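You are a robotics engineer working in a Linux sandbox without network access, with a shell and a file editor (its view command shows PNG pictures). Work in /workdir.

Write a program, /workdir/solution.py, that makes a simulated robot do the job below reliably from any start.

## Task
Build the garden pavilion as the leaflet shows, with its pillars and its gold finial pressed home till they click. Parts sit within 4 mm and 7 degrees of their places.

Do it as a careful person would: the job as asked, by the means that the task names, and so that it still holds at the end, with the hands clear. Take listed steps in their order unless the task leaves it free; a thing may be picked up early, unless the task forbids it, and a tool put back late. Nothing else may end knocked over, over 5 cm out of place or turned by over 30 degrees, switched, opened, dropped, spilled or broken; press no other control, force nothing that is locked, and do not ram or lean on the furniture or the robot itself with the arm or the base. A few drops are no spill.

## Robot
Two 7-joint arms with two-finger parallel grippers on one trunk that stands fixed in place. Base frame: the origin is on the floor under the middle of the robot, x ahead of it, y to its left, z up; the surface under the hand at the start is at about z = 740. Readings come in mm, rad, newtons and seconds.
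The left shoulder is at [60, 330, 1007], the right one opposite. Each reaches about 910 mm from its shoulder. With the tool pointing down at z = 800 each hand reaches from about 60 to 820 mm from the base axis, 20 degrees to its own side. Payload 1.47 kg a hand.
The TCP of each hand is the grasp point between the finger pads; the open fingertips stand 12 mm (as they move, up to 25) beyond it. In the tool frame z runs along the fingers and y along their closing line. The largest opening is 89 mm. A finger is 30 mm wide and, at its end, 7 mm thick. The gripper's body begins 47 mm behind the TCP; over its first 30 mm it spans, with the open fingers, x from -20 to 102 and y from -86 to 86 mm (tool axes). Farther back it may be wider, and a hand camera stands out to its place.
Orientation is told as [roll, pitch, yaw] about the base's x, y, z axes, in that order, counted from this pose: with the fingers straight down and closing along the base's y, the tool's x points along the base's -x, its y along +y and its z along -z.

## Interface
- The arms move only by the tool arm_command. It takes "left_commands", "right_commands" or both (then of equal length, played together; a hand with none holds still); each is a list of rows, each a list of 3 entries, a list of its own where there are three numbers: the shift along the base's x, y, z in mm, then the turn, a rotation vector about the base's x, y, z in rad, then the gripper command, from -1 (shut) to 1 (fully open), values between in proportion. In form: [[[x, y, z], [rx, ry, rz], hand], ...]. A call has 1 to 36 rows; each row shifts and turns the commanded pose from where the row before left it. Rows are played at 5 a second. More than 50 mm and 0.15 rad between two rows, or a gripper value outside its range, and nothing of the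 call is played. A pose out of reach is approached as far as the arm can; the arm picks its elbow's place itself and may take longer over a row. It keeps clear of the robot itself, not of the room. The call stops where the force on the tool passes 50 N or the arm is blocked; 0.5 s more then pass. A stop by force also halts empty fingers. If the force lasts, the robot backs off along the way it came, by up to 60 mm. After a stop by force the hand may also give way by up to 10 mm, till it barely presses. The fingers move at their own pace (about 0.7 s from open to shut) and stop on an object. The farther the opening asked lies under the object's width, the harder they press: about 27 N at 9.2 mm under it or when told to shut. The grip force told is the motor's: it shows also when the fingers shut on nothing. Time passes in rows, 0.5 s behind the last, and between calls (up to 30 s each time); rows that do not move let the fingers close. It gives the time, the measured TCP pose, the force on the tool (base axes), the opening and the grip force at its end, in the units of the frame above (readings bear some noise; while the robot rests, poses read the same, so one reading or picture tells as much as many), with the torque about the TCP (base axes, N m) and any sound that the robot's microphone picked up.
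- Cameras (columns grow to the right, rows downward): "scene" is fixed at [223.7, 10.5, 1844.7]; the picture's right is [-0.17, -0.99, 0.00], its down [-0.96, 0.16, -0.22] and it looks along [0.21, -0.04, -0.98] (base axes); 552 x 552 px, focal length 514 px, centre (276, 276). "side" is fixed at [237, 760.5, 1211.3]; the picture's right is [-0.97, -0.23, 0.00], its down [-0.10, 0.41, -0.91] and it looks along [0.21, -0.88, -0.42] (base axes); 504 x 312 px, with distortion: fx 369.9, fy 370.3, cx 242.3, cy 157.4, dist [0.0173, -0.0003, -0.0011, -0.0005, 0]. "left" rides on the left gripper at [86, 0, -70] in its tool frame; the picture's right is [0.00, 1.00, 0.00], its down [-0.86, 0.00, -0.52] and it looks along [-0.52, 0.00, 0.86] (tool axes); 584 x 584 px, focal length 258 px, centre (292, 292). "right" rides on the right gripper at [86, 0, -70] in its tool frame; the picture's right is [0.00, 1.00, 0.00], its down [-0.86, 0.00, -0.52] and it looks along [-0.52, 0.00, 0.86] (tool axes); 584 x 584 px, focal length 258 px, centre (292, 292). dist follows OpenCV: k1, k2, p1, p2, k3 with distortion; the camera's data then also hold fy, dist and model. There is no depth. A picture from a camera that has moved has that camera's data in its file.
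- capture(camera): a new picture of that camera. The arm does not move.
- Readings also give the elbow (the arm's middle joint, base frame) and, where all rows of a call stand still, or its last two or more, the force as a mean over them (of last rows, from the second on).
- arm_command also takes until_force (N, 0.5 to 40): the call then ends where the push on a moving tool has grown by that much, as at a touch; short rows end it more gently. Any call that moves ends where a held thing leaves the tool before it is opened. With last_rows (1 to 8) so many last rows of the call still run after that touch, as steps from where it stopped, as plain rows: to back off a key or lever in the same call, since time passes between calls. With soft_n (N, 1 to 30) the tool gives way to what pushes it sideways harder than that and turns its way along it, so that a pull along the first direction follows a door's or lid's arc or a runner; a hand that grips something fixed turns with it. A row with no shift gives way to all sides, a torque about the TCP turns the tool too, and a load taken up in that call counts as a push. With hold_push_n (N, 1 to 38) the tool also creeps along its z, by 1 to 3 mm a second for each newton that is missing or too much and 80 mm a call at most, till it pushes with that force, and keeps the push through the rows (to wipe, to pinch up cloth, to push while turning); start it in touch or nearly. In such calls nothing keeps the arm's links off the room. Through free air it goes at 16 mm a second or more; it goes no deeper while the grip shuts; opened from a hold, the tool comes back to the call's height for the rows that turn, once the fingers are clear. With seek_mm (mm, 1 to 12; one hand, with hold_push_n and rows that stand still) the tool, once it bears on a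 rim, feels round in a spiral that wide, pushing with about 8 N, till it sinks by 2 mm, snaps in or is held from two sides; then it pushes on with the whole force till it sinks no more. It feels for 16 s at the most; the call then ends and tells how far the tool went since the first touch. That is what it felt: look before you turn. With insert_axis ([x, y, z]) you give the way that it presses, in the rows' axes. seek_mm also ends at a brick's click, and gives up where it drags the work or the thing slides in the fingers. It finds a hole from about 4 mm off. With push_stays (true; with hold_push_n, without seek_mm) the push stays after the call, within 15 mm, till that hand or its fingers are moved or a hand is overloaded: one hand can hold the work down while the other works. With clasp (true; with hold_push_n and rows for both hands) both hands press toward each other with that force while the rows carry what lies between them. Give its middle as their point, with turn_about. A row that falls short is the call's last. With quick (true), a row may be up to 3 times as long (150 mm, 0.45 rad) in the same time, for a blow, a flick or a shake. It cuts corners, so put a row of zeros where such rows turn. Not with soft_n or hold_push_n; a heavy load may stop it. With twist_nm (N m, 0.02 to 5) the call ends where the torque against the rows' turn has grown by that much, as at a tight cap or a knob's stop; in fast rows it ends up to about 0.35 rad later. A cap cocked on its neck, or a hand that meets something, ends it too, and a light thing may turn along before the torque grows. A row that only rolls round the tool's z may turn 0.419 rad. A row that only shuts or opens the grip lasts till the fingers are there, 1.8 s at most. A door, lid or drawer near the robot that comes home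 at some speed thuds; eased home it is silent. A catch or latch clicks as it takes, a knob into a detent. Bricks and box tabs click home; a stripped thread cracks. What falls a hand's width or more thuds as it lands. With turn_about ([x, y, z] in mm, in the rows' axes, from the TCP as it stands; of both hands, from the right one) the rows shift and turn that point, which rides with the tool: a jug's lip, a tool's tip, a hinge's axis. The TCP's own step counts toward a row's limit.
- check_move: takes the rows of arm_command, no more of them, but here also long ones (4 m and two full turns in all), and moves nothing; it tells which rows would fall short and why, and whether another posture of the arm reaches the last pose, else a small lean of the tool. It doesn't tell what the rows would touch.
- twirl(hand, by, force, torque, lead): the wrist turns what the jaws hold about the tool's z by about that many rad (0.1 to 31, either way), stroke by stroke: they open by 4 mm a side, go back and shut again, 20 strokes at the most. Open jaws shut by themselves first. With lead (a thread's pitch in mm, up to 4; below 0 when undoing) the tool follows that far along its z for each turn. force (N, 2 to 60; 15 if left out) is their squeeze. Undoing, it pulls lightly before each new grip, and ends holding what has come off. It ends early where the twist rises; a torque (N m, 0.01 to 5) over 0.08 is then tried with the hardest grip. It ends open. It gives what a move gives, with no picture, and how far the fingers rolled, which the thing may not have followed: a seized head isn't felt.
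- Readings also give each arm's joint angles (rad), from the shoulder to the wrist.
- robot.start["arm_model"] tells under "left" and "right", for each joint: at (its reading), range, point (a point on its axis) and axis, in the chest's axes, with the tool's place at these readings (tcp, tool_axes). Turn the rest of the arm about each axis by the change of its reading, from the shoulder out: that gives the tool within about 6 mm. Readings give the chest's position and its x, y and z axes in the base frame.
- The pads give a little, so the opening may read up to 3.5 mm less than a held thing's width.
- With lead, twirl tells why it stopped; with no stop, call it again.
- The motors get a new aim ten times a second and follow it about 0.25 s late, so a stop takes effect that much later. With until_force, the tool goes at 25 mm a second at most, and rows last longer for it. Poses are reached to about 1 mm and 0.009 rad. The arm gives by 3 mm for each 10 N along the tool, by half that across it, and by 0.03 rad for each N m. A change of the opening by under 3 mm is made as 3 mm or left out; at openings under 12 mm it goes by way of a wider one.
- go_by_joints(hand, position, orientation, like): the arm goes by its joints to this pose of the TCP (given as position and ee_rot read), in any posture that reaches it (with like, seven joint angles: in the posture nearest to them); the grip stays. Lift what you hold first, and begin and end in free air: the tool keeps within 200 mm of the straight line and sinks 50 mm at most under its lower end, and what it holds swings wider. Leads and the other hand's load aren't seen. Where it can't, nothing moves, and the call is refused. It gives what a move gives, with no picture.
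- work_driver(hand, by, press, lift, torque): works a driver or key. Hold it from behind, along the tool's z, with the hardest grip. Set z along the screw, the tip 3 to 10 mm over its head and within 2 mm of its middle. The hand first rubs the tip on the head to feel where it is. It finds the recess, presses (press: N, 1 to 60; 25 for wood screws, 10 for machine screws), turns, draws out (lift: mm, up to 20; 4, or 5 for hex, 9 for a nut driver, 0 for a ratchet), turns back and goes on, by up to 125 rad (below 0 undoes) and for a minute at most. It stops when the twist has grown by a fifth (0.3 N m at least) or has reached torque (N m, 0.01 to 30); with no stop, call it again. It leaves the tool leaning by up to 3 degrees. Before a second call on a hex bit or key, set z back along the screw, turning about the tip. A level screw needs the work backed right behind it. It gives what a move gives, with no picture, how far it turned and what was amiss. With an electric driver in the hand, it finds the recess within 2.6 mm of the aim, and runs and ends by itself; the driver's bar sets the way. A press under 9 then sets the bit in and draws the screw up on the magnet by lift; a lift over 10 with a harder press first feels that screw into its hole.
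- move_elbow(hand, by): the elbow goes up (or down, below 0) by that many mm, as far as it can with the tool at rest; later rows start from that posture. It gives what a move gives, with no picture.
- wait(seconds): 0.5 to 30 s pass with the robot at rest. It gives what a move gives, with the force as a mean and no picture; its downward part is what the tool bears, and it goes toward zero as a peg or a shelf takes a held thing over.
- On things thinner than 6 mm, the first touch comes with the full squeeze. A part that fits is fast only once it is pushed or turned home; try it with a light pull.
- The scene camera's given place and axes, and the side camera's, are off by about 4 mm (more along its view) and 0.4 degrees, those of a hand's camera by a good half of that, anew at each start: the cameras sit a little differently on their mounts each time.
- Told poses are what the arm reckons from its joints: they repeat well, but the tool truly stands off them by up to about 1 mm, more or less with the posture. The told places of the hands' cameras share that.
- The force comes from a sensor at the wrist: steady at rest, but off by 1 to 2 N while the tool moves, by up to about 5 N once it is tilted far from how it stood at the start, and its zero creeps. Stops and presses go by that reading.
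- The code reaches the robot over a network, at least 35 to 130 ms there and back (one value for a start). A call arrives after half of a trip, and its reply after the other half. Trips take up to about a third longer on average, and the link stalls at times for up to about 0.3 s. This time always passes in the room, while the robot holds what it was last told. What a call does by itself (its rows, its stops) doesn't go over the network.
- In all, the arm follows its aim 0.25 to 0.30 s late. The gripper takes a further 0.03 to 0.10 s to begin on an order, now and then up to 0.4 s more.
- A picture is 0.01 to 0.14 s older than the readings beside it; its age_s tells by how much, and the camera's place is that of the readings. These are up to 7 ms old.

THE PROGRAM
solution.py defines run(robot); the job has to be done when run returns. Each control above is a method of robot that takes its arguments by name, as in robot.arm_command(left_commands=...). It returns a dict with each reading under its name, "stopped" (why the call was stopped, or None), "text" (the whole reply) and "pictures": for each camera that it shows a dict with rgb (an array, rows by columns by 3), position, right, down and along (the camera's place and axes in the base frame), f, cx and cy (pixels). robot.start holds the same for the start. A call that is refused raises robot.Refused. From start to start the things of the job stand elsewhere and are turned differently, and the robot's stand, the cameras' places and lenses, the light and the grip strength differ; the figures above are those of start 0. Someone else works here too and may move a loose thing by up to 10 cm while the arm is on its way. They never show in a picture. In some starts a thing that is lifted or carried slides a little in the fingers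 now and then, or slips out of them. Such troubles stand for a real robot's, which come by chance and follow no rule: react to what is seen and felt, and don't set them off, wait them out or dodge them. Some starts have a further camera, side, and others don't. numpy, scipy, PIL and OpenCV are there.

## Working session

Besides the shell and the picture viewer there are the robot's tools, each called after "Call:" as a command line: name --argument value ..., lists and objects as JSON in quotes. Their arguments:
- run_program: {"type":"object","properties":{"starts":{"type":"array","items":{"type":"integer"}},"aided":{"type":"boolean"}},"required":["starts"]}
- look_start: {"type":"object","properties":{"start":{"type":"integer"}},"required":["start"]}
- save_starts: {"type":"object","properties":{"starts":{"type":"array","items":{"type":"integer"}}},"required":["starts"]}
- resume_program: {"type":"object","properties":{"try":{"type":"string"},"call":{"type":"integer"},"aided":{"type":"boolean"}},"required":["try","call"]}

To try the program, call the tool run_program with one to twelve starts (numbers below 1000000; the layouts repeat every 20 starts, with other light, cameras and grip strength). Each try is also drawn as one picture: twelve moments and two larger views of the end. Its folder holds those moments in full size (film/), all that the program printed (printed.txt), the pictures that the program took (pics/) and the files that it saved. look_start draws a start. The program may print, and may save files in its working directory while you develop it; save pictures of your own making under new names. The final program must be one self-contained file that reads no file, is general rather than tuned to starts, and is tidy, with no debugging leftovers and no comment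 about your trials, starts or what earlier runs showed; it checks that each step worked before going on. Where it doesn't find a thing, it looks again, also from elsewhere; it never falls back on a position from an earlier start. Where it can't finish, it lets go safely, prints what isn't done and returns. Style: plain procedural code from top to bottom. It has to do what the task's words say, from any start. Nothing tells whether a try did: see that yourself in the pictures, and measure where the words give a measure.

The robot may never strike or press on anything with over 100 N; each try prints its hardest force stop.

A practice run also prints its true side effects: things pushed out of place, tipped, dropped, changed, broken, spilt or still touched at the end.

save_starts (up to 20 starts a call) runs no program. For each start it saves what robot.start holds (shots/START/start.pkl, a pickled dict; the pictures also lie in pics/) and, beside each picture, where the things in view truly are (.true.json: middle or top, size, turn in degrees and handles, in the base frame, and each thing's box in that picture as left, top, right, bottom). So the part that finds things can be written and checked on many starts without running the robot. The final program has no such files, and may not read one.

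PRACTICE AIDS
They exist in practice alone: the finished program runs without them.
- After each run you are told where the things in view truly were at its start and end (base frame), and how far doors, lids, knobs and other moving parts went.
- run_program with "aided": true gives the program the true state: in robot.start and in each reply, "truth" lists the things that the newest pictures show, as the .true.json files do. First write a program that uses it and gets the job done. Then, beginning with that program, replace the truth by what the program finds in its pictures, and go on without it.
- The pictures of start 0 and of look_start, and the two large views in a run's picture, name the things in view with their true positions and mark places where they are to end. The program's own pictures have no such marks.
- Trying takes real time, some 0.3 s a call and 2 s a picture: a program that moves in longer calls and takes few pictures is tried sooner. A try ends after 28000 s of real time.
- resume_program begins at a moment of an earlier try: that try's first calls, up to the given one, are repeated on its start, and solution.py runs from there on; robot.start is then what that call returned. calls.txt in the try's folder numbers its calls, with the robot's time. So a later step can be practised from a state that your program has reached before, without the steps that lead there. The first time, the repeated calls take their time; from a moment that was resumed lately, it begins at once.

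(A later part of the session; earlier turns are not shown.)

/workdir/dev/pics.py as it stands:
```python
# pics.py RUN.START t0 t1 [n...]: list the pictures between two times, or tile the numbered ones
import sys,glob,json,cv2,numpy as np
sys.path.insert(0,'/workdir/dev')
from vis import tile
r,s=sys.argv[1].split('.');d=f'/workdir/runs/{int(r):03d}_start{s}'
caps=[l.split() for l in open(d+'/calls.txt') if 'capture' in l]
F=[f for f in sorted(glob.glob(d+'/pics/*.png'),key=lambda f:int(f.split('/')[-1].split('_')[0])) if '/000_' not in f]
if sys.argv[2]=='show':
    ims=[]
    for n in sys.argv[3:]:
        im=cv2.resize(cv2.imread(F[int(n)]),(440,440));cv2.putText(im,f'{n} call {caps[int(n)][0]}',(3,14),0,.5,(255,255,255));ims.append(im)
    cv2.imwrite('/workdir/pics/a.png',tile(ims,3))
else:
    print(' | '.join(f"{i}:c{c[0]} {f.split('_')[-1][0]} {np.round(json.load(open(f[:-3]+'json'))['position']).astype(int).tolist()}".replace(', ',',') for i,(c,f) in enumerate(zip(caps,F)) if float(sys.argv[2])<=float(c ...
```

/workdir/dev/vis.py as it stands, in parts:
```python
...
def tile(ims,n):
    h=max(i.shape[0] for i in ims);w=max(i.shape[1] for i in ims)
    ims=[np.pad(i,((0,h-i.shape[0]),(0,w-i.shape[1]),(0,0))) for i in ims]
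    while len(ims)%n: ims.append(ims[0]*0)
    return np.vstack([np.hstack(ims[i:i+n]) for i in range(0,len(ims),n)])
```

Call:
run_program --starts '[79,80,81,82,83,84,85,86,87,88,89,90]'

```text
start 79: the program ran to its end; ended at 1385 s after 914 calls; force stops 0; side effects: none; picture: runs/035_start79/film.png
truly, at the start (base frame, mm): stone terrace middle [371.0, -115.0, 755.0], turned -104.0 degrees; tiny round table middle [297.0, 50.0, 760.0], turned -90.0 degrees; gold capital middle [310.0, 331.0, 746.0], turned -39.0 degrees; gold capital middle [297.0, 208.0, 752.0], turned -90.0 degrees; gold capital middle [297.0, 156.0, 752.0], turned -90.0 degrees; gold capital middle [297.0, 104.0, 752.0], turned -90.0 degrees; lattice railing middle [415.0, 269.0, 763.0], turned 0.0 degrees; lattice railing middle [415.0, 231.0, 763.0], turned 0.0 degrees; lattice railing middle [415.0, 193.0, 763.0], turned 0.0 degrees; blue beam middle [415.0, 155.0, 751.0], turned 0.0 degrees; blue beam middle [415.0, 79.0, 751.0], turned 0.0 degrees; green beam middle [415.0, 117.0, 751.0], turned 0.0 degrees; green beam middle [415.0, 41.0, 751.0], turned 0.0 degrees; large roof middle [479.0, -447.0, 778.0], turned -82.0 degrees; window storey middle [331.0, -491.0, 761.0], turned -82.0 degrees; small roof middle [321.0, -349.0, 776.0], turned -82.0 degrees
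truly, at the end (base frame, mm): stone terrace middle [371.0, -115.0, 755.0], turned -104.0 degrees; tiny round table middle [383.0, -118.0, 778.0], turned -75.0 degrees; gold capital middle [322.0, -155.0, 855.0], turned -113.0 degrees; gold capital middle [346.0, -58.0, 855.0], turned -111.0 degrees; gold capital middle [443.0, -82.0, 855.0], turned -111.0 degrees; gold capital middle [419.0, -179.0, 855.0], turned -89.0 degrees; lattice railing middle [431.0, -130.0, 781.0], turned -103.0 degrees; lattice railing middle [370.0, -167.0, 781.0], turned -13.0 degrees; lattice railing middle [394.0, -69.0, 781.0], turned -13.0 degrees; blue beam middle [371.0, -167.0, 866.0], turned -14.0 degrees; blue beam middle [395.0, -70.0, 866.0], turned -13.0 degrees; green beam middle [431.0, -130.0, 877.0], turned -104.0 degrees; green beam middle [334.0, -107.0, 877.0], turned -104.0 degrees; large roof middle [383.0, -119.0, 896.0], turned -104.0 degrees; window storey middle [383.0, -120.0, 928.0], turned -104.0 degrees; small roof middle [383.0, -120.0, 964.0], turned -104.0 degrees
Setback: the table is no longer where it was
Setback: the capital does not go into its place
The pavilion is built.

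start 80: the program ran to its end; ended at 1164 s after 706 calls; force stops 0; side effects: none; picture: runs/035_start80/film.png
truly, at the start (base frame, mm): stone terrace middle [526.0, -183.0, 755.0], turned -90.0 degrees; tiny round table middle [386.0, 6.0, 760.0], turned -91.0 degrees; gold capital middle [461.0, 303.0, 746.0], turned -139.0 degrees; gold capital middle [388.0, 164.0, 752.0], turned -91.0 degrees; gold capital middle [388.0, 112.0, 752.0], turned -91.0 degrees; gold capital middle [387.0, 60.0, 752.0], turned -91.0 degrees; lattice railing middle [507.0, 223.0, 763.0], turned -1.0 degrees; lattice railing middle [507.0, 185.0, 763.0], turned -1.0 degrees; lattice railing middle [506.0, 147.0, 763.0], turned -1.0 degrees; blue beam middle [505.0, 109.0, 751.0], turned -1.0 degrees; blue beam middle [504.0, 33.0, 751.0], turned -1.0 degrees; green beam middle [505.0, 71.0, 751.0], turned -1.0 degrees; green beam middle [503.0, -5.0, 751.0], turned -1.0 degrees; large roof middle [563.0, -491.0, 778.0], turned -91.0 degrees; window storey middle [434.0, -485.0, 761.0], turned -157.0 degrees; small roof middle [423.0, -369.0, 776.0], turned -91.0 degrees
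truly, at the end (base frame, mm): stone terrace middle [526.0, -183.0, 755.0], turned -90.0 degrees; tiny round table middle [538.0, -183.0, 778.0], turned -119.0 degrees; gold capital middle [588.0, -233.0, 855.0], turned 159.0 degrees; gold capital middle [489.0, -132.0, 855.0], turned -126.0 degrees; gold capital middle [588.0, -133.0, 855.0], turned -145.0 degrees; gold capital middle [488.0, -233.0, 855.0], turned -135.0 degrees; lattice railing middle [539.0, -233.0, 781.0], turned 0.0 degrees; lattice railing middle [539.0, -133.0, 781.0], turned -1.0 degrees; lattice railing middle [588.0, -183.0, 781.0], turned 90.0 degrees; blue beam middle [538.0, -233.0, 866.0], turned 0.0 degrees; blue beam middle [539.0, -132.0, 866.0], turned 0.0 degrees; green beam middle [488.0, -182.0, 877.0], turned 90.0 degrees; green beam middle [589.0, -183.0, 877.0], turned 90.0 degrees; large roof middle [538.0, -183.0, 896.0], turned -90.0 degrees; window storey middle [538.0, -184.0, 928.0], turned -91.0 degrees; small roof middle [537.0, -184.0, 964.0], turned -91.0 degrees
The pavilion is built.

start 81: the program ran to its end; ended at 1335 s after 893 calls; force stops 0; side effects: none; picture: runs/035_start81/film.png
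truly, at the start (base frame, mm): stone terrace middle [551.0, -57.0, 755.0], turned 79.0 degrees; tiny round table middle [402.0, 99.0, 760.0], turned -90.0 degrees; gold capital middle [484.0, 390.0, 746.0], turned -136.0 degrees; gold capital middle [402.0, 257.0, 752.0], turned -90.0 degrees; gold capital middle [402.0, 205.0, 752.0], turned -90.0 degrees; gold capital middle [402.0, 153.0, 752.0], turned -90.0 degrees; lattice railing middle [520.0, 318.0, 763.0], turned 0.0 degrees; lattice railing middle [520.0, 280.0, 763.0], turned 0.0 degrees; lattice railing middle [520.0, 242.0, 763.0], turned 0.0 degrees; blue beam middle [520.0, 204.0, 751.0], turned 0.0 degrees; blue beam middle [520.0, 128.0, 751.0], turned 0.0 degrees; green beam middle [520.0, 166.0, 751.0], turned 0.0 degrees; green beam middle [519.0, 90.0, 751.0], turned 0.0 degrees; large roof middle [578.0, -398.0, 778.0], turned -92.0 degrees; window storey middle [424.0, -415.0, 761.0], turned -92.0 degrees; small roof middle [440.0, -273.0, 776.0], turned -92.0 degrees
truly, at the end (base frame, mm): stone terrace middle [551.0, -57.0, 755.0], turned 79.0 degrees; tiny round table middle [539.0, -54.0, 778.0], turned -90.0 degrees; gold capital middle [481.0, -94.0, 855.0], turned 161.0 degrees; gold capital middle [598.0, -15.0, 855.0], turned -79.0 degrees; gold capital middle [578.0, -114.0, 855.0], turned -129.0 degrees; gold capital middle [500.0, 5.0, 855.0], turned -108.0 degrees; lattice railing middle [529.0, -104.0, 781.0], turned -11.0 degrees; lattice railing middle [490.0, -45.0, 781.0], turned -101.0 degrees; lattice railing middle [549.0, -6.0, 781.0], turned -11.0 degrees; blue beam middle [529.0, -104.0, 866.0], turned -11.0 degrees; blue beam middle [549.0, -5.0, 866.0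], turned -11.0 degrees; green beam middle [490.0, -45.0, 877.0], turned 79.0 degrees; green beam middle [588.0, -65.0, 877.0], turned 79.0 degrees; large roof middle [539.0, -56.0, 896.0], turned -101.0 degrees; window storey middle [539.0, -55.0, 928.0], turned -101.0 degrees; small roof middle [539.0, -56.0, 964.0], turned -101.0 degrees
Setback: the railing does not go into its place
The pavilion is built.

start 82: the program ran to its end; ended at 1244 s after 786 calls; force stops 0; side effects: none; picture: runs/035_start82/film.png
truly, at the start (base frame, mm): stone terrace middle [613.0, -79.0, 755.0], turned 84.0 degrees; tiny round table middle [497.0, 100.0, 760.0], turned -90.0 degrees; gold capital middle [602.0, 396.0, 746.0], turned -58.0 degrees; gold capital middle [497.0, 258.0, 752.0], turned -90.0 degrees; gold capital middle [497.0, 206.0, 752.0], turned -90.0 degrees; gold capital middle [497.0, 154.0, 752.0], turned -90.0 degrees; lattice railing middle [615.0, 319.0, 763.0], turned 0.0 degrees; lattice railing middle [615.0, 281.0, 763.0], turned 0.0 degrees; lattice railing middle [615.0, 243.0, 763.0], turned 0.0 degrees; blue beam middle [615.0, 205.0, 751.0], turned 0.0 degrees; blue beam middle [615.0, 129.0, 751.0], turned 0.0 degrees; green beam middle [615.0, 167.0, 751.0], turned 0.0 degrees; green beam middle [615.0, 91.0, 751.0], turned 0.0 degrees; large roof middle [666.0, -397.0, 778.0], turned -90.0 degrees; window storey middle [500.0, -456.0, 761.0], turned -15.0 degrees; small roof middle [525.0, -276.0, 776.0], turned -90.0 degrees
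truly, at the end (base frame, mm): stone terrace middle [613.0, -79.0, 755.0], turned 84.0 degrees; tiny round table middle [601.0, -78.0, 778.0], turned -112.0 degrees; gold capital middle [547.0, -123.0, 855.0], turned -104.0 degrees; gold capital middle [556.0, -23.0, 855.0], turned -103.0 degrees; gold capital middle [646.0, -133.0, 855.0], turned -141.0 degrees; gold capital middle [656.0, -33.0, 855.0], turned -111.0 degrees; lattice railing middle [597.0, -127.0, 781.0], turned -6.0 degrees; lattice railing middle [606.0, -28.0, 781.0], turned -6.0 degrees; lattice railing middle [551.0, -73.0, 781.0], turned -96.0 degrees; blue beam middle [597.0, -128.0, 866.0], turned -6.0 degrees; blue beam middle [607.0, -28.0, 866.0], turned -6.0 degrees; green beam middle [552.0, -72.0, 877.0], turned -96.0 degrees; green beam middle [652.0, -82.0, 877.0], turned 84.0 degrees; large roof middle [602.0, -77.0, 896.0], turned -96.0 degrees; window storey middle [602.0, -76.0, 928.0], turned -6.0 degrees; small roof middle [602.0, -76.0, 964.0], turned -96.0 degrees
The pavilion is built.

start 83: the program ran to its end; ended at 1253 s after 837 calls; force stops 0; side effects: none; picture: runs/035_start83/film.png
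truly, at the start (base frame, mm): stone terrace middle [446.0, -22.0, 755.0], turned -173.0 degrees; tiny round table middle [301.0, 149.0, 760.0], turned -90.0 degrees; gold capital middle [301.0, 432.0, 746.0], turned -169.0 degrees; gold capital middle [301.0, 307.0, 752.0], turned -90.0 degrees; gold capital middle [301.0, 255.0, 752.0], turned -90.0 degrees; gold capital middle [301.0, 203.0, 752.0], turned -90.0 degrees; lattice railing middle [419.0, 367.0, 763.0], turned 0.0 degrees; lattice railing middle [419.0, 329.0, 763.0], turned 0.0 degrees; lattice railing middle [419.0, 291.0, 763.0], turned 0.0 degrees; blue beam middle [419.0, 253.0, 751.0], turned 0.0 degrees; blue beam middle [419.0, 177.0, 751.0], turned 0.0 degrees; green beam middle [419.0, 215.0, 751.0], turned 0.0 degrees; green beam middle [419.0, 139.0, 751.0], turned 0.0 degrees; large roof middle [506.0, -329.0, 778.0], turned -95.0 degrees; window storey middle [340.0, -398.0, 761.0], turned -54.0 degrees; small roof middle [331.0, -228.0, 776.0], turned -90.0 degrees
truly, at the end (base frame, mm): stone terrace middle [446.0, -22.0, 755.0], turned -173.0 degrees; tiny round table middle [448.0, -34.0, 778.0], turned -92.0 degrees; gold capital middle [404.0, -90.0, 855.0], turned 102.0 degrees; gold capital middle [503.0, -78.0, 855.0], turned -84.0 degrees; gold capital middle [392.0, 9.0, 855.0], turned -91.0 degrees; gold capital middle [491.0, 21.0, 855.0], turned -136.0 degrees; lattice railing middle [454.0, -83.0, 781.0], turned 7.0 degrees; lattice railing middle [498.0, -28.0, 781.0], turned -83.0 degrees; lattice railing middle [398.0, -40.0, 781.0], turned -83.0 degrees; blue beam middle [498.0, -28.0, 866.0], turned -83.0 degrees; blue beam middle [398.0, -40.0, 866.0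], turned -83.0 degrees; green beam middle [453.0, -84.0, 877.0], turned 7.0 degrees; green beam middle [442.0, 16.0, 877.0], turned 7.0 degrees; large roof middle [449.0, -34.0, 896.0], turned -83.0 degrees; window storey middle [449.0, -34.0, 928.0], turned 7.0 degrees; small roof middle [449.0, -34.0, 964.0], turned -83.0 degrees
Setback: the capital is no longer where it was
The pavilion is built.

start 84: the program ran to its end; ended at 1096 s after 700 calls; force stops 0; side effects: none; picture: runs/035_start84/film.png
truly, at the start (base frame, mm): stone terrace middle [512.0, -26.0, 755.0], turned -99.0 degrees; tiny round table middle [397.0, 150.0, 760.0], turned -90.0 degrees; gold capital middle [393.0, 429.0, 746.0], turned 100.0 degrees; gold capital middle [397.0, 308.0, 752.0], turned -90.0 degrees; gold capital middle [397.0, 256.0, 752.0], turned -90.0 degrees; gold capital middle [397.0, 204.0, 752.0], turned -90.0 degrees; lattice railing middle [515.0, 369.0, 763.0], turned 0.0 degrees; lattice railing middle [515.0, 331.0, 763.0], turned 0.0 degrees; lattice railing middle [515.0, 293.0, 763.0], turned 0.0 degrees; blue beam middle [515.0, 255.0, 751.0], turned 0.0 degrees; blue beam middle [515.0, 179.0, 751.0], turned 0.0 degrees; green beam middle [515.0, 217.0, 751.0], turned 0.0 degrees; green beam middle [515.0, 141.0, 751.0], turned 0.0 degrees; large roof middle [615.0, -375.0, 778.0], turned 10.0 degrees; window storey middle [464.0, -356.0, 761.0], turned 25.0 degrees; small roof middle [431.0, -228.0, 776.0], turned -90.0 degrees
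truly, at the end (base frame, mm): stone terrace middle [512.0, -26.0, 755.0], turned -99.0 degrees; tiny round table middle [525.0, -28.0, 778.0], turned -102.0 degrees; gold capital middle [566.0, -85.0, 855.0], turned 44.0 degrees; gold capital middle [483.0, 30.0, 855.0], turned -130.0 degrees; gold capital middle [582.0, 14.0, 855.0], turned -78.0 degrees; gold capital middle [468.0, -69.0, 855.0], turned -107.0 degrees; lattice railing middle [532.0, 22.0, 781.0], turned -9.0 degrees; lattice railing middle [574.0, -36.0, 781.0], turned -99.0 degrees; lattice railing middle [517.0, -77.0, 781.0], turned -8.0 degrees; blue beam middle [517.0, -77.0, 866.0], turned -9.0 degrees; blue beam middle [532.0, 22.0, 866.0], turned -9.0 degrees; green beam middle [574.0, -35.0, 877.0], turned -99.0 degrees; green beam middle [475.0, -20.0, 877.0], turned -99.0 degrees; large roof middle [526.0, -28.0, 896.0], turned -9.0 degrees; window storey middle [526.0, -28.0, 928.0], turned -9.0 degrees; small roof middle [526.0, -29.0, 964.0], turned -99.0 degrees
The pavilion is built.

start 85: the program ran to its end; ended at 1168 s after 721 calls; force stops 0; side effects: none; picture: runs/035_start85/film.png
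truly, at the start (base frame, mm): stone terrace middle [557.0, -156.0, 755.0], turned 89.0 degrees; tiny round table middle [397.0, 0.0, 760.0], turned -90.0 degrees; gold capital middle [479.0, 320.0, 746.0], turned 86.0 degrees; gold capital middle [397.0, 158.0, 752.0], turned -90.0 degrees; gold capital middle [397.0, 106.0, 752.0], turned -90.0 degrees; gold capital middle [397.0, 54.0, 752.0], turned -90.0 degrees; lattice railing middle [515.0, 219.0, 763.0], turned 0.0 degrees; lattice railing middle [515.0, 181.0, 763.0], turned 0.0 degrees; lattice railing middle [515.0, 143.0, 763.0], turned 0.0 degrees; blue beam middle [515.0, 105.0, 751.0], turned 0.0 degrees; blue beam middle [515.0, 29.0, 751.0], turned 0.0 degrees; green beam middle [515.0, 67.0, 751.0], turned 0.0 degrees; green beam middle [515.0, -9.0, 751.0], turned 0.0 degrees; large roof middle [553.0, -493.0, 778.0], turned -89.0 degrees; window storey middle [392.0, -559.0, 761.0], turned 83.0 degrees; small roof middle [409.0, -375.0, 776.0], turned -89.0 degrees
truly, at the end (base frame, mm): stone terrace middle [557.0, -156.0, 755.0], turned 89.0 degrees; tiny round table middle [545.0, -155.0, 778.0], turned -123.0 degrees; gold capital middle [594.0, -207.0, 855.0], turned 34.0 degrees; gold capital middle [496.0, -105.0, 855.0], turned -143.0 degrees; gold capital middle [597.0, -107.0, 855.0], turned -116.0 degrees; gold capital middle [494.0, -205.0, 855.0], turned -167.0 degrees; lattice railing middle [495.0, -155.0, 781.0], turned -91.0 degrees; lattice railing middle [544.0, -206.0, 781.0], turned -1.0 degrees; lattice railing middle [547.0, -106.0, 781.0], turned -1.0 degrees; blue beam middle [547.0, -106.0, 866.0], turned -1.0 degrees; blue beam middle [545.0, -206.0, 866.0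], turned -1.0 degrees; green beam middle [496.0, -154.0, 877.0], turned 89.0 degrees; green beam middle [596.0, -157.0, 877.0], turned 89.0 degrees; large roof middle [547.0, -155.0, 896.0], turned -91.0 degrees; window storey middle [547.0, -155.0, 928.0], turned 89.0 degrees; small roof middle [547.0, -155.0, 964.0], turned -91.0 degrees
The pavilion is built.

start 86: the program ran to its end; ended at 1318 s after 838 calls; force stops 0; side effects: none; picture: runs/035_start86/film.png
truly, at the start (base frame, mm): stone terrace middle [497.0, -25.0, 755.0], turned -81.0 degrees; tiny round table middle [397.0, 150.0, 760.0], turned -90.0 degrees; gold capital middle [364.0, 422.0, 746.0], turned 2.0 degrees; gold capital middle [397.0, 308.0, 752.0], turned -90.0 degrees; gold capital middle [397.0, 256.0, 752.0], turned -90.0 degrees; gold capital middle [397.0, 204.0, 752.0], turned -90.0 degrees; lattice railing middle [515.0, 369.0, 763.0], turned 0.0 degrees; lattice railing middle [515.0, 331.0, 763.0], turned 0.0 degrees; lattice railing middle [515.0, 293.0, 763.0], turned 0.0 degrees; blue beam middle [515.0, 255.0, 751.0], turned 0.0 degrees; blue beam middle [515.0, 179.0, 751.0], turned 0.0 degrees; green beam middle [515.0, 217.0, 751.0], turned 0.0 degrees; green beam middle [515.0, 141.0, 751.0], turned 0.0 degrees; large roof middle [554.0, -356.0, 778.0], turned -87.0 degrees; window storey middle [422.0, -352.0, 761.0], turned 23.0 degrees; small roof middle [406.0, -243.0, 776.0], turned -87.0 degrees
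truly, at the end (base frame, mm): stone terrace middle [497.0, -25.0, 755.0], turned -81.0 degrees; tiny round table middle [509.0, -23.0, 778.0], turned -62.0 degrees; gold capital middle [551.0, 34.0, 855.0], turned -35.0 degrees; gold capital middle [452.0, 18.0, 855.0], turned -134.0 degrees; gold capital middle [567.0, -64.0, 855.0], turned -126.0 degrees; gold capital middle [468.0, -81.0, 855.0], turned -117.0 degrees; lattice railing middle [559.0, -15.0, 781.0], turned -81.0 degrees; lattice railing middle [517.0, -72.0, 781.0], turned 10.0 degrees; lattice railing middle [501.0, 26.0, 781.0], turned -171.0 degrees; blue beam middle [517.0, -73.0, 866.0], turned 9.0 degrees; blue beam middle [501.0, 26.0, 866.0], turned 9.0 degrees; green beam middle [559.0, -15.0, 877.0], turned -81.0 degrees; green beam middle [460.0, -31.0, 877.0], turned -80.0 degrees; large roof middle [509.0, -23.0, 896.0], turned -81.0 degrees; window storey middle [509.0, -23.0, 928.0], turned 9.0 degrees; small roof middle [509.0, -23.0, 964.0], turned -81.0 degrees
Setback: the table is no longer where it was
Setback: the railing slipped out of the fingers
The pavilion is built.

start 87: the program ran to its end; ended at 1191 s after 773 calls; force stops 0; side effects: none; picture: runs/035_start87/film.png
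truly, at the start (base frame, mm): stone terrace middle [490.0, -63.0, 755.0], turned 82.0 degrees; tiny round table middle [388.0, 98.0, 760.0], turned -90.0 degrees; gold capital middle [402.0, 412.0, 746.0], turned 162.0 degrees; gold capital middle [388.0, 256.0, 752.0], turned -90.0 degrees; gold capital middle [388.0, 204.0, 752.0], turned -90.0 degrees; gold capital middle [388.0, 152.0, 752.0], turned -90.0 degrees; lattice railing middle [506.0, 318.0, 763.0], turned 0.0 degrees; lattice railing middle [506.0, 280.0, 763.0], turned 0.0 degrees; lattice railing middle [506.0, 242.0, 763.0], turned 0.0 degrees; blue beam middle [506.0, 204.0, 751.0], turned 0.0 degrees; blue beam middle [506.0, 128.0, 751.0], turned 0.0 degrees; green beam middle [506.0, 166.0, 751.0], turned 0.0 degrees; green beam middle [506.0, 90.0, 751.0], turned 0.0 degrees; large roof middle [614.0, -422.0, 778.0], turned 91.0 degrees; window storey middle [421.0, -447.0, 761.0], turned -172.0 degrees; small roof middle [429.0, -277.0, 776.0], turned -89.0 degrees
truly, at the end (base frame, mm): stone terrace middle [489.0, -63.0, 755.0], turned 82.0 degrees; tiny round table middle [478.0, -61.0, 778.0], turned -94.0 degrees; gold capital middle [435.0, -4.0, 855.0], turned 119.0 degrees; gold capital middle [535.0, -18.0, 855.0], turned -77.0 degrees; gold capital middle [421.0, -104.0, 855.0], turned -105.0 degrees; gold capital middle [520.0, -118.0, 855.0], turned -104.0 degrees; lattice railing middle [428.0, -54.0, 781.0], turned -98.0 degrees; lattice railing middle [471.0, -111.0, 781.0], turned -8.0 degrees; lattice railing middle [485.0, -12.0, 781.0], turned -8.0 degrees; blue beam middle [471.0, -110.0, 866.0], turned -9.0 degrees; blue beam middle [485.0, -11.0, 866.0],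 turned -8.0 degrees; green beam middle [528.0, -68.0, 877.0], turned -98.0 degrees; green beam middle [429.0, -54.0, 877.0], turned -98.0 degrees; large roof middle [479.0, -61.0, 896.0], turned 82.0 degrees; window storey middle [478.0, -61.0, 928.0], turned 172.0 degrees; small roof middle [478.0, -61.0, 964.0], turned -98.0 degrees
Setback: the window storey is no longer where it was
The pavilion is built.

start 88: the program ran to its end; ended at 1117 s after 728 calls; force stops 0; side effects: none; picture: runs/035_start88/film.png
truly, at the start (base frame, mm): stone terrace middle [444.0, -23.0, 755.0], turned 105.0 degrees; tiny round table middle [340.0, 144.0, 760.0], turned -86.0 degrees; gold capital middle [345.0, 359.0, 752.0], turned -11.0 degrees; gold capital middle [329.0, 301.0, 752.0], turned -86.0 degrees; gold capital middle [333.0, 249.0, 752.0], turned -86.0 degrees; gold capital middle [336.0, 198.0, 752.0], turned -86.0 degrees; lattice railing middle [442.0, 371.0, 763.0], turned 4.0 degrees; lattice railing middle [445.0, 333.0, 763.0], turned 4.0 degrees; lattice railing middle [448.0, 295.0, 763.0], turned 4.0 degrees; blue beam middle [450.0, 257.0, 751.0], turned 4.0 degrees; blue beam middle [456.0, 181.0, 751.0], turned 4.0 degrees; green beam middle [453.0, 219.0, 751.0], turned 4.0 degrees; green beam middle [459.0, 144.0, 751.0], turned 4.0 degrees; large roof middle [517.0, -357.0, 778.0], turned -87.0 degrees; window storey middle [345.0, -370.0, 761.0], turned -15.0 degrees; small roof middle [368.0, -246.0, 776.0], turned -87.0 degrees
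truly, at the end (base frame, mm): stone terrace middle [444.0, -23.0, 755.0], turned 105.0 degrees; tiny round table middle [432.0, -26.0, 778.0], turned -92.0 degrees; gold capital middle [396.0, -88.0, 855.0], turned -66.0 degrees; gold capital middle [372.0, 9.0, 855.0], turned -131.0 degrees; gold capital middle [468.0, 35.0, 855.0], turned -114.0 degrees; gold capital middle [494.0, -62.0, 855.0], turned -111.0 degrees; lattice railing middle [445.0, -74.0, 781.0], turned 14.0 degrees; lattice railing middle [419.0, 22.0, 781.0], turned 15.0 degrees; lattice railing middle [384.0, -40.0, 781.0], turned -75.0 degrees; blue beam middle [446.0, -75.0, 866.0], turned 15.0 degrees; blue beam middle [420.0, 22.0, 866.0], turned 15.0 degrees; green beam middle [482.0, -14.0, 877.0], turned -75.0 degrees; green beam middle [384.0, -39.0, 877.0], turned -75.0 degrees; large roof middle [434.0, -27.0, 896.0], turned -75.0 degrees; window storey middle [434.0, -26.0, 928.0], turned 15.0 degrees; small roof middle [434.0, -26.0, 964.0], turned -75.0 degrees
Setback: the railing does not sit in its place
The pavilion is built.

start 89: the program ran to its end; ended at 1138 s after 758 calls; force stops 0; side effects: none; picture: runs/035_start89/film.png
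truly, at the start (base frame, mm): stone terrace middle [469.0, -74.0, 755.0], turned -88.0 degrees; tiny round table middle [297.0, 100.0, 760.0], turned -90.0 degrees; gold capital middle [337.0, 452.0, 746.0], turned -149.0 degrees; gold capital middle [297.0, 258.0, 752.0], turned -90.0 degrees; gold capital middle [297.0, 206.0, 752.0], turned -90.0 degrees; gold capital middle [297.0, 154.0, 752.0], turned -90.0 degrees; lattice railing middle [415.0, 319.0, 763.0], turned 0.0 degrees; lattice railing middle [415.0, 281.0, 763.0], turned 0.0 degrees; lattice railing middle [415.0, 243.0, 763.0], turned 0.0 degrees; blue beam middle [415.0, 205.0, 751.0], turned 0.0 degrees; blue beam middle [415.0, 129.0, 751.0], turned 0.0 degrees; green beam middle [415.0, 167.0, 751.0], turned 0.0 degrees; green beam middle [415.0, 91.0, 751.0], turned 0.0 degrees; large roof middle [520.0, -412.0, 778.0], turned -92.0 degrees; window storey middle [317.0, -432.0, 761.0], turned 135.0 degrees; small roof middle [331.0, -278.0, 776.0], turned -90.0 degrees
truly, at the end (base frame, mm): stone terrace middle [469.0, -74.0, 755.0], turned -88.0 degrees; tiny round table middle [482.0, -74.0, 778.0], turned -81.0 degrees; gold capital middle [529.0, -22.0, 855.0], turned 173.0 degrees; gold capital middle [430.0, -25.0, 855.0], turned -126.0 degrees; gold capital middle [433.0, -125.0, 855.0], turned -124.0 degrees; gold capital middle [533.0, -122.0, 855.0], turned -156.0 degrees; lattice railing middle [483.0, -124.0, 781.0], turned 2.0 degrees; lattice railing middle [531.0, -72.0, 781.0], turned -88.0 degrees; lattice railing middle [480.0, -24.0, 781.0], turned 2.0 degrees; blue beam middle [483.0, -124.0, 866.0], turned 2.0 degrees; blue beam middle [480.0, -24.0, 866.0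], turned 2.0 degrees; green beam middle [531.0, -72.0, 877.0], turned -88.0 degrees; green beam middle [432.0, -76.0, 877.0], turned -88.0 degrees; large roof middle [481.0, -75.0, 896.0], turned -88.0 degrees; window storey middle [481.0, -75.0, 928.0], turned -178.0 degrees; small roof middle [481.0, -75.0, 964.0], turned -88.0 degrees
Setback: the small roof is no longer where it was
The pavilion is built.

start 90: the program ran to its end; ended at 1142 s after 765 calls; force stops 0; side effects: none; picture: runs/035_start90/film.png
truly, at the start (base frame, mm): stone terrace middle [369.0, -116.0, 755.0], turned -176.0 degrees; tiny round table middle [291.0, 43.0, 760.0], turned -89.0 degrees; gold capital middle [295.0, 270.0, 752.0], turned -104.0 degrees; gold capital middle [290.0, 201.0, 752.0], turned -89.0 degrees; gold capital middle [290.0, 149.0, 752.0], turned -89.0 degrees; gold capital middle [291.0, 97.0, 752.0], turned -89.0 degrees; lattice railing middle [407.0, 263.0, 763.0], turned 1.0 degrees; lattice railing middle [408.0, 225.0, 763.0], turned 1.0 degrees; lattice railing middle [408.0, 187.0, 763.0], turned 1.0 degrees; blue beam middle [408.0, 149.0, 751.0], turned 1.0 degrees; blue beam middle [409.0, 73.0, 751.0], turned 1.0 degrees; green beam middle [409.0, 111.0, 751.0], turned 1.0 degrees; green beam middle [409.0, 35.0, 751.0], turned 1.0 degrees; large roof middle [462.0, -460.0, 778.0], turned -88.0 degrees; window storey middle [310.0, -488.0, 761.0], turned -88.0 degrees; small roof middle [316.0, -345.0, 776.0], turned -88.0 degrees
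truly, at the end (base frame, mm): stone terrace middle [369.0, -116.0, 755.0], turned -176.0 degrees; tiny round table middle [369.0, -128.0, 778.0], turned -92.0 degrees; gold capital middle [323.0, -181.0, 855.0], turned -135.0 degrees; gold capital middle [316.0, -81.0, 855.0], turned -132.0 degrees; gold capital middle [423.0, -174.0, 855.0], turned -153.0 degrees; gold capital middle [417.0, -75.0, 855.0], turned -102.0 degrees; lattice railing middle [372.0, -178.0, 781.0], turned 3.0 degrees; lattice railing middle [419.0, -125.0, 781.0], turned -86.0 degrees; lattice railing middle [320.0, -131.0, 781.0], turned -87.0 degrees; blue beam middle [320.0, -131.0, 866.0], turned 94.0 degrees; blue beam middle [420.0, -125.0, 866.0], turned 94.0 degrees; green beam middle [373.0, -177.0, 877.0], turned 4.0 degrees; green beam middle [366.0, -78.0, 877.0], turned 4.0 degrees; large roof middle [370.0, -128.0, 896.0], turned -86.0 degrees; window storey middle [370.0, -128.0, 928.0], turned -86.0 degrees; small roof middle [369.0, -128.0, 964.0], turned -86.0 degrees
Setback: the capital is no longer where it was
The pavilion is built.
```

```bash
cd /workdir && cp solution.py good_final_035.py && python3 - <<'EOF'
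import glob,cv2,sys
sys.path.insert(0,'dev')
from vis import tile
ims=[]
for s in range(79,91):
    F=sorted(glob.glob(f'runs/035_start{s}/pics/*.png'),key=lambda f:int(f.split('/')[-1].split('_')[0]))
    im=cv2.resize(cv2.imread(F[-2])[150:450,142:442],(250,250));cv2.putText(im,str(s),(3,14),0,.5,(255,255,255));ims.append(im)
cv2.imwrite('pics/a.png',tile(ims,4))
EOF
python3 dev/pics.py 35.81 370 640 | tr '|' '\n' | awk '{printf "%s%s ", $1, $3}' | sed 's/:c[0-9]*//g' | cut -c1-1500
```

```text
64[538,-104,1044] 65[613,-119,1018] 66[613,-120,971] 67[613,-119,968] 68[613,-119,894] 69[613,-119,919] 70[536,-103,1003] 71[527,280,918] 72[605,279,900] 73[490,-52,1045] 74[473,-129,1017] 75[472,-127,972] 76[474,-128,969] 77[474,-128,891] 78[474,-128,930] 79[489,-53,1003] 80[527,243,917] 81[605,243,900] 82[556,-6,1044] 83[632,-21,1020] 84[631,-21,974] 85[632,-21,971] 86[632,-22,891] 87[632,-20,888] 88[633,-20,878] 89[632,-20,888] 90[633,-22,884] 91[633,-21,891] 92[632,-21,888] 93[633,-21,878] 94[633,-21,888] 95[634,-22,878] 96[632,-21,887] 97[633,-21,878] 98[633,-20,888] 99[633,-20,885] 100[633,-22,892] 101[633,-20,889] 102[632,-20,886] 103[634,-21,891] 104[632,-20,878] 105[633,-19,889] 106[632,-21,885] 107[633,-21,891] 108[633,-19,889] 109[632,-21,885] 110[632,-21,891] 111[633,-20,878] 112[633,-20,888] 113[633,-21,884] 114[633,-21,878] 115[633,-21,888] 116[632,-20,885] 117[632,-21,891] 118[633,-22,878] 119[633,-21,888] 120[633,-22,878] 121[632,-21,888] 122[632,-20,885] 123[632,-21,893] 124[633,-21,888] 125[633,-21,878] 126[633,-20,888] 127[633,-20,884] 128[633,-21,878] 129[633,-20,888] 130[632,-20,885] 131[632,-21,892] 132[633,-20,888] 133[633,-20,885] 134[633,-20,892] 135[632,-20,878] 136[632,-19,888] 137[632,-20,878] 
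```

View /workdir/pics/a.png

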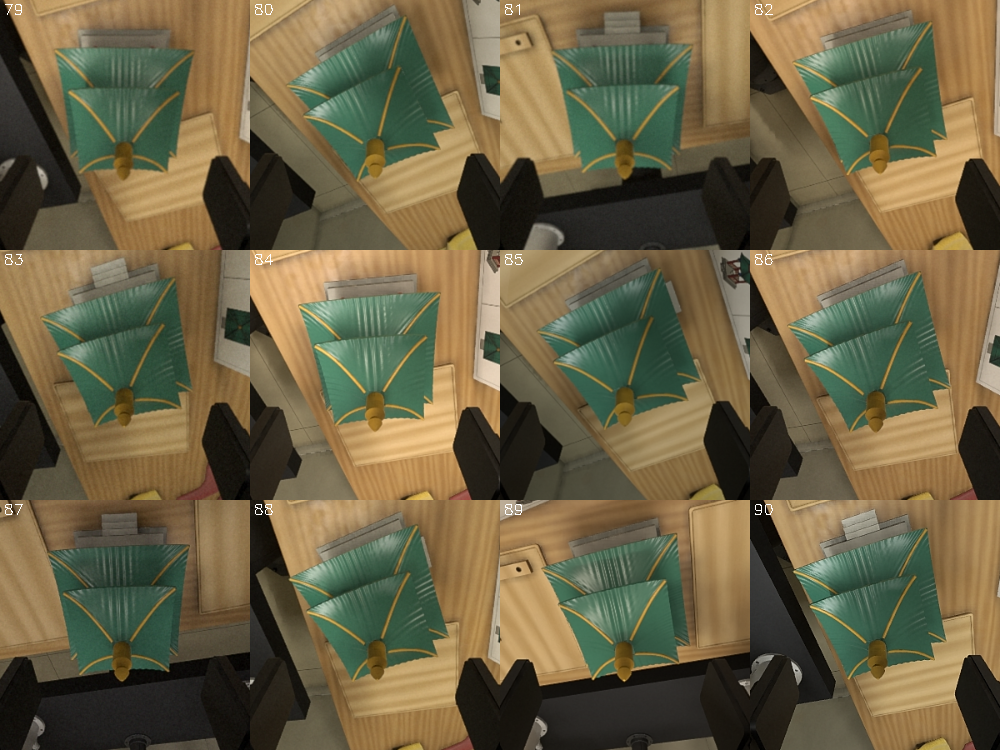

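```bash
cd /workdir && python3 dev/pics.py 35.81 370 640 | tr '|' '\n' | grep "^ \(88\|93\|95\):"; python3 dev/pics.py 35.79 600 1000 | tr '|' '\n' | awk '{printf "%s%s%s ", $1, $2, $3}' | cut -c1-1900; cat > solution.py <<'EOF'
def run(robot):
    print(robot.start.get("text", "")[:700])
EOF
```

```text
 88:c322 l [633,-20,878] 
 93:c333 l [633,-21,878] 
 95:c337 l [634,-22,878] 
108:c370l[478,-89,927] 109:c373l[402,-71,1002] 110:c378l[355,331,896] 111:c380l[396,332,874] 112:c389l[324,-162,1064] 113:c391l[347,-237,1004] 114:c393l[347,-237,991] 115:c397l[346,-236,1002] 116:c399l[325,-161,1032] 117:c404l[303,100,904] 118:c406l[358,44,878] 119:c414l[425,-183,1062] 120:c416l[481,-237,1003] 121:c418l[481,-238,991] 122:c423l[481,-239,1001] 123:c425l[424,-185,1032] 124:c430l[323,194,903] 125:c432l[373,167,878] 126:c440l[352,-63,1064] 127:c442l[406,-115,1004] 128:c444l[406,-116,992] 129:c446l[406,-116,989] 130:c448l[407,-116,986] 131:c451l[407,-115,991] 132:c453l[408,-116,978] 133:c455l[407,-115,988] 134:c457l[406,-115,984] 135:c460l[407,-116,992] 136:c462l[407,-116,988] 137:c464l[406,-116,984] 138:c466l[407,-116,978] 139:c468l[406,-116,988] 140:c470l[407,-115,984] 141:c473l[406,-115,992] 142:c475l[406,-115,979] 143:c477l[406,-115,989] 144:c479l[408,-115,985] 145:c481l[408,-116,978] 146:c483l[408,-115,988] 147:c485l[406,-115,985] 148:c487l[406,-115,978] 149:c489l[406,-115,989] 150:c491l[408,-117,985] 151:c493l[408,-118,978] 152:c495l[408,-117,988] 153:c497l[407,-117,984] 154:c500l[407,-116,992] 155:c502l[407,-116,978] 156:c504l[407,-116,988] 157:c506l[405,-115,985] 158:c508l[406,-115,977] 159:c510l[406,-115,988] 160:c512l[408,-116,984] 161:c515l[409,-117,991] 162:c517l[409,-117,978] 163:c519l[409,-117,988] 164:c521l[406,-116,985] 165:c523l[407,-116,979] 166:c525l[407,-116,988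] 167:c527l[406,-116,984] 168:c529l[406,-117,978] 169:c531l[406,-116,988] 170:c533l[408,-114,984] 171:c535l[408,-115,978] 172:c537l[408,-115,988] 173:c539l[406,-117,985] 174:c541l[407,-118,979] 175:c543l[407,-117,988] 176:c545l[408,-117,984] 177:c548l[408,-117,992] 178:c550l[408,-116,988] 179:c552l[409,-117,984] 180:c555l[408,-117,992] 181:c558l[409,-116,978] 182:c564l[371,167,878] 183:c572l[242,-108,1012] 184:c574l[364,-257,1012] 185:c576l[520,-144,1012] 186:c578l[417,18,1012] 18
```

Call:
resume_program --try "035_start81" --call 333

```text
start 81: the program ran to its end; ended at 526 s after 0 calls; force stops 0; side effects: pavilion railing is still touched; picture: runs/036_start81/film.png
truly, at the start (base frame, mm): stone terrace middle [551.0, -57.0, 755.0], turned 79.0 degrees; tiny round table middle [402.0, 99.0, 760.0], turned -90.0 degrees; gold capital middle [484.0, 390.0, 746.0], turned -136.0 degrees; gold capital middle [402.0, 257.0, 752.0], turned -90.0 degrees; gold capital middle [402.0, 205.0, 752.0], turned -90.0 degrees; gold capital middle [402.0, 153.0, 752.0], turned -90.0 degrees; lattice railing middle [520.0, 318.0, 763.0], turned 0.0 degrees; lattice railing middle [520.0, 280.0, 763.0], turned 0.0 degrees; lattice railing middle [520.0, 242.0, 763.0], turned 0.0 degrees; blue beam middle [520.0, 204.0, 751.0], turned 0.0 degrees; blue beam middle [520.0, 128.0, 751.0], turned 0.0 degrees; green beam middle [520.0, 166.0, 751.0], turned 0.0 degrees; green beam middle [519.0, 90.0, 751.0], turned 0.0 degrees; large roof middle [578.0, -398.0, 778.0], turned -92.0 degrees; window storey middle [424.0, -415.0, 761.0], turned -92.0 degrees; small roof middle [440.0, -273.0, 776.0], turned -92.0 degrees
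truly, at the end (base frame, mm): stone terrace middle [551.0, -57.0, 755.0], turned 79.0 degrees; tiny round table middle [539.0, -55.0, 778.0], turned -90.0 degrees; gold capital middle [484.0, 390.0, 746.0], turned -136.0 degrees; gold capital middle [402.0, 257.0, 752.0], turned -90.0 degrees; gold capital middle [402.0, 205.0, 752.0], turned -90.0 degrees; gold capital middle [402.0, 153.0, 752.0], turned -90.0 degrees; lattice railing middle [530.0, -104.0, 781.0], turned -11.0 degrees; lattice railing middle [490.0, -45.0, 781.0], turned -101.0 degrees; lattice railing middle [549.0, -6.0, 781.0], turned -11.0 degrees; blue beam middle [520.0, 204.0, 751.0], turned 0.0 degrees; blue beam middle [520.0, 128.0, 751.0], turned 0.0 degrees; green beam middle [520.0, 166.0, 751.0], turned 0.0 degrees; green beam middle [519.0, 90.0, 751.0], turned 0.0 degrees; large roof middle [578.0, -398.0, 778.0], turned -92.0 degrees; window storey middle [424.0, -415.0, 761.0], turned -92.0 degrees; small roof middle [440.0, -273.0, 776.0], turned -92.0 degrees
taken
```

```bash
cd /workdir && cp good_final_035.py solution.py && python3 - <<'EOF'
import glob,cv2,sys
sys.path.insert(0,'dev')
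from vis import tile
F=[f for f in sorted(glob.glob('runs/035_start79/pics/*.png'),key=lambda f:int(f.split('/')[-1].split('_')[0])) if '/000_' not in f]
ims=[]
for n in (121,126,128,132,148,181):
    im=cv2.resize(cv2.imread(F[n])[270:400,227:357],(330,330),interpolation=cv2.INTER_CUBIC);cv2.putText(im,str(n),(3,14),0,.5,(255,255,255));ims.append(im)
cv2.imwrite('pics/a.png',tile(ims,3))
EOF
```

```text
(no output)
```

View /workdir/pics/a.png

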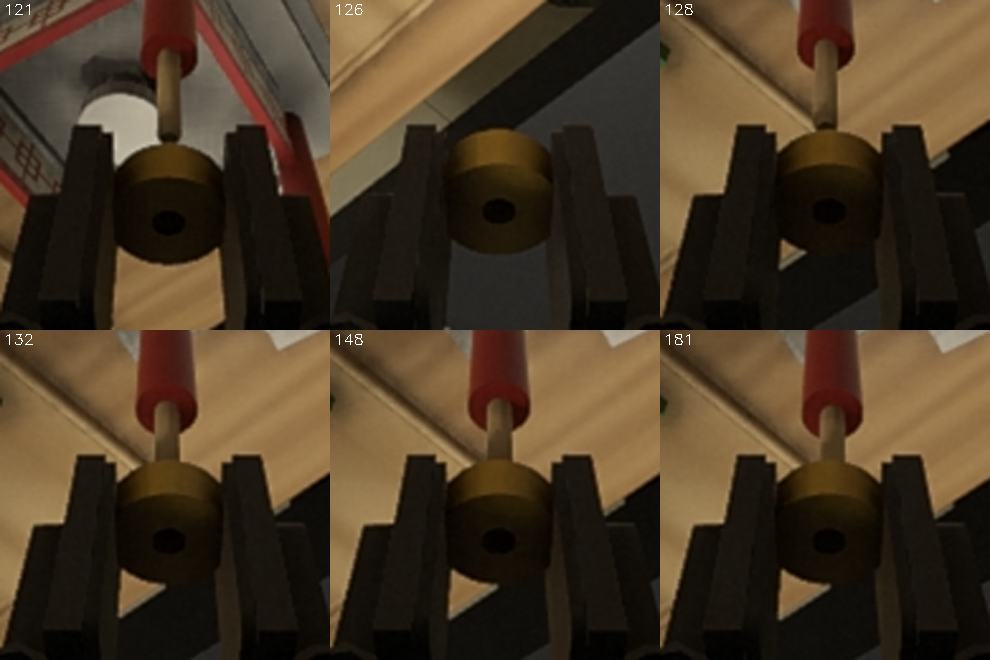

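```bash
cd /workdir && md5sum solution.py good_final_035.py
```

```text
1acf5bc800f4b9bcc1b52499ad735486  solution.py
1acf5bc800f4b9bcc1b52499ad735486  good_final_035.py
```

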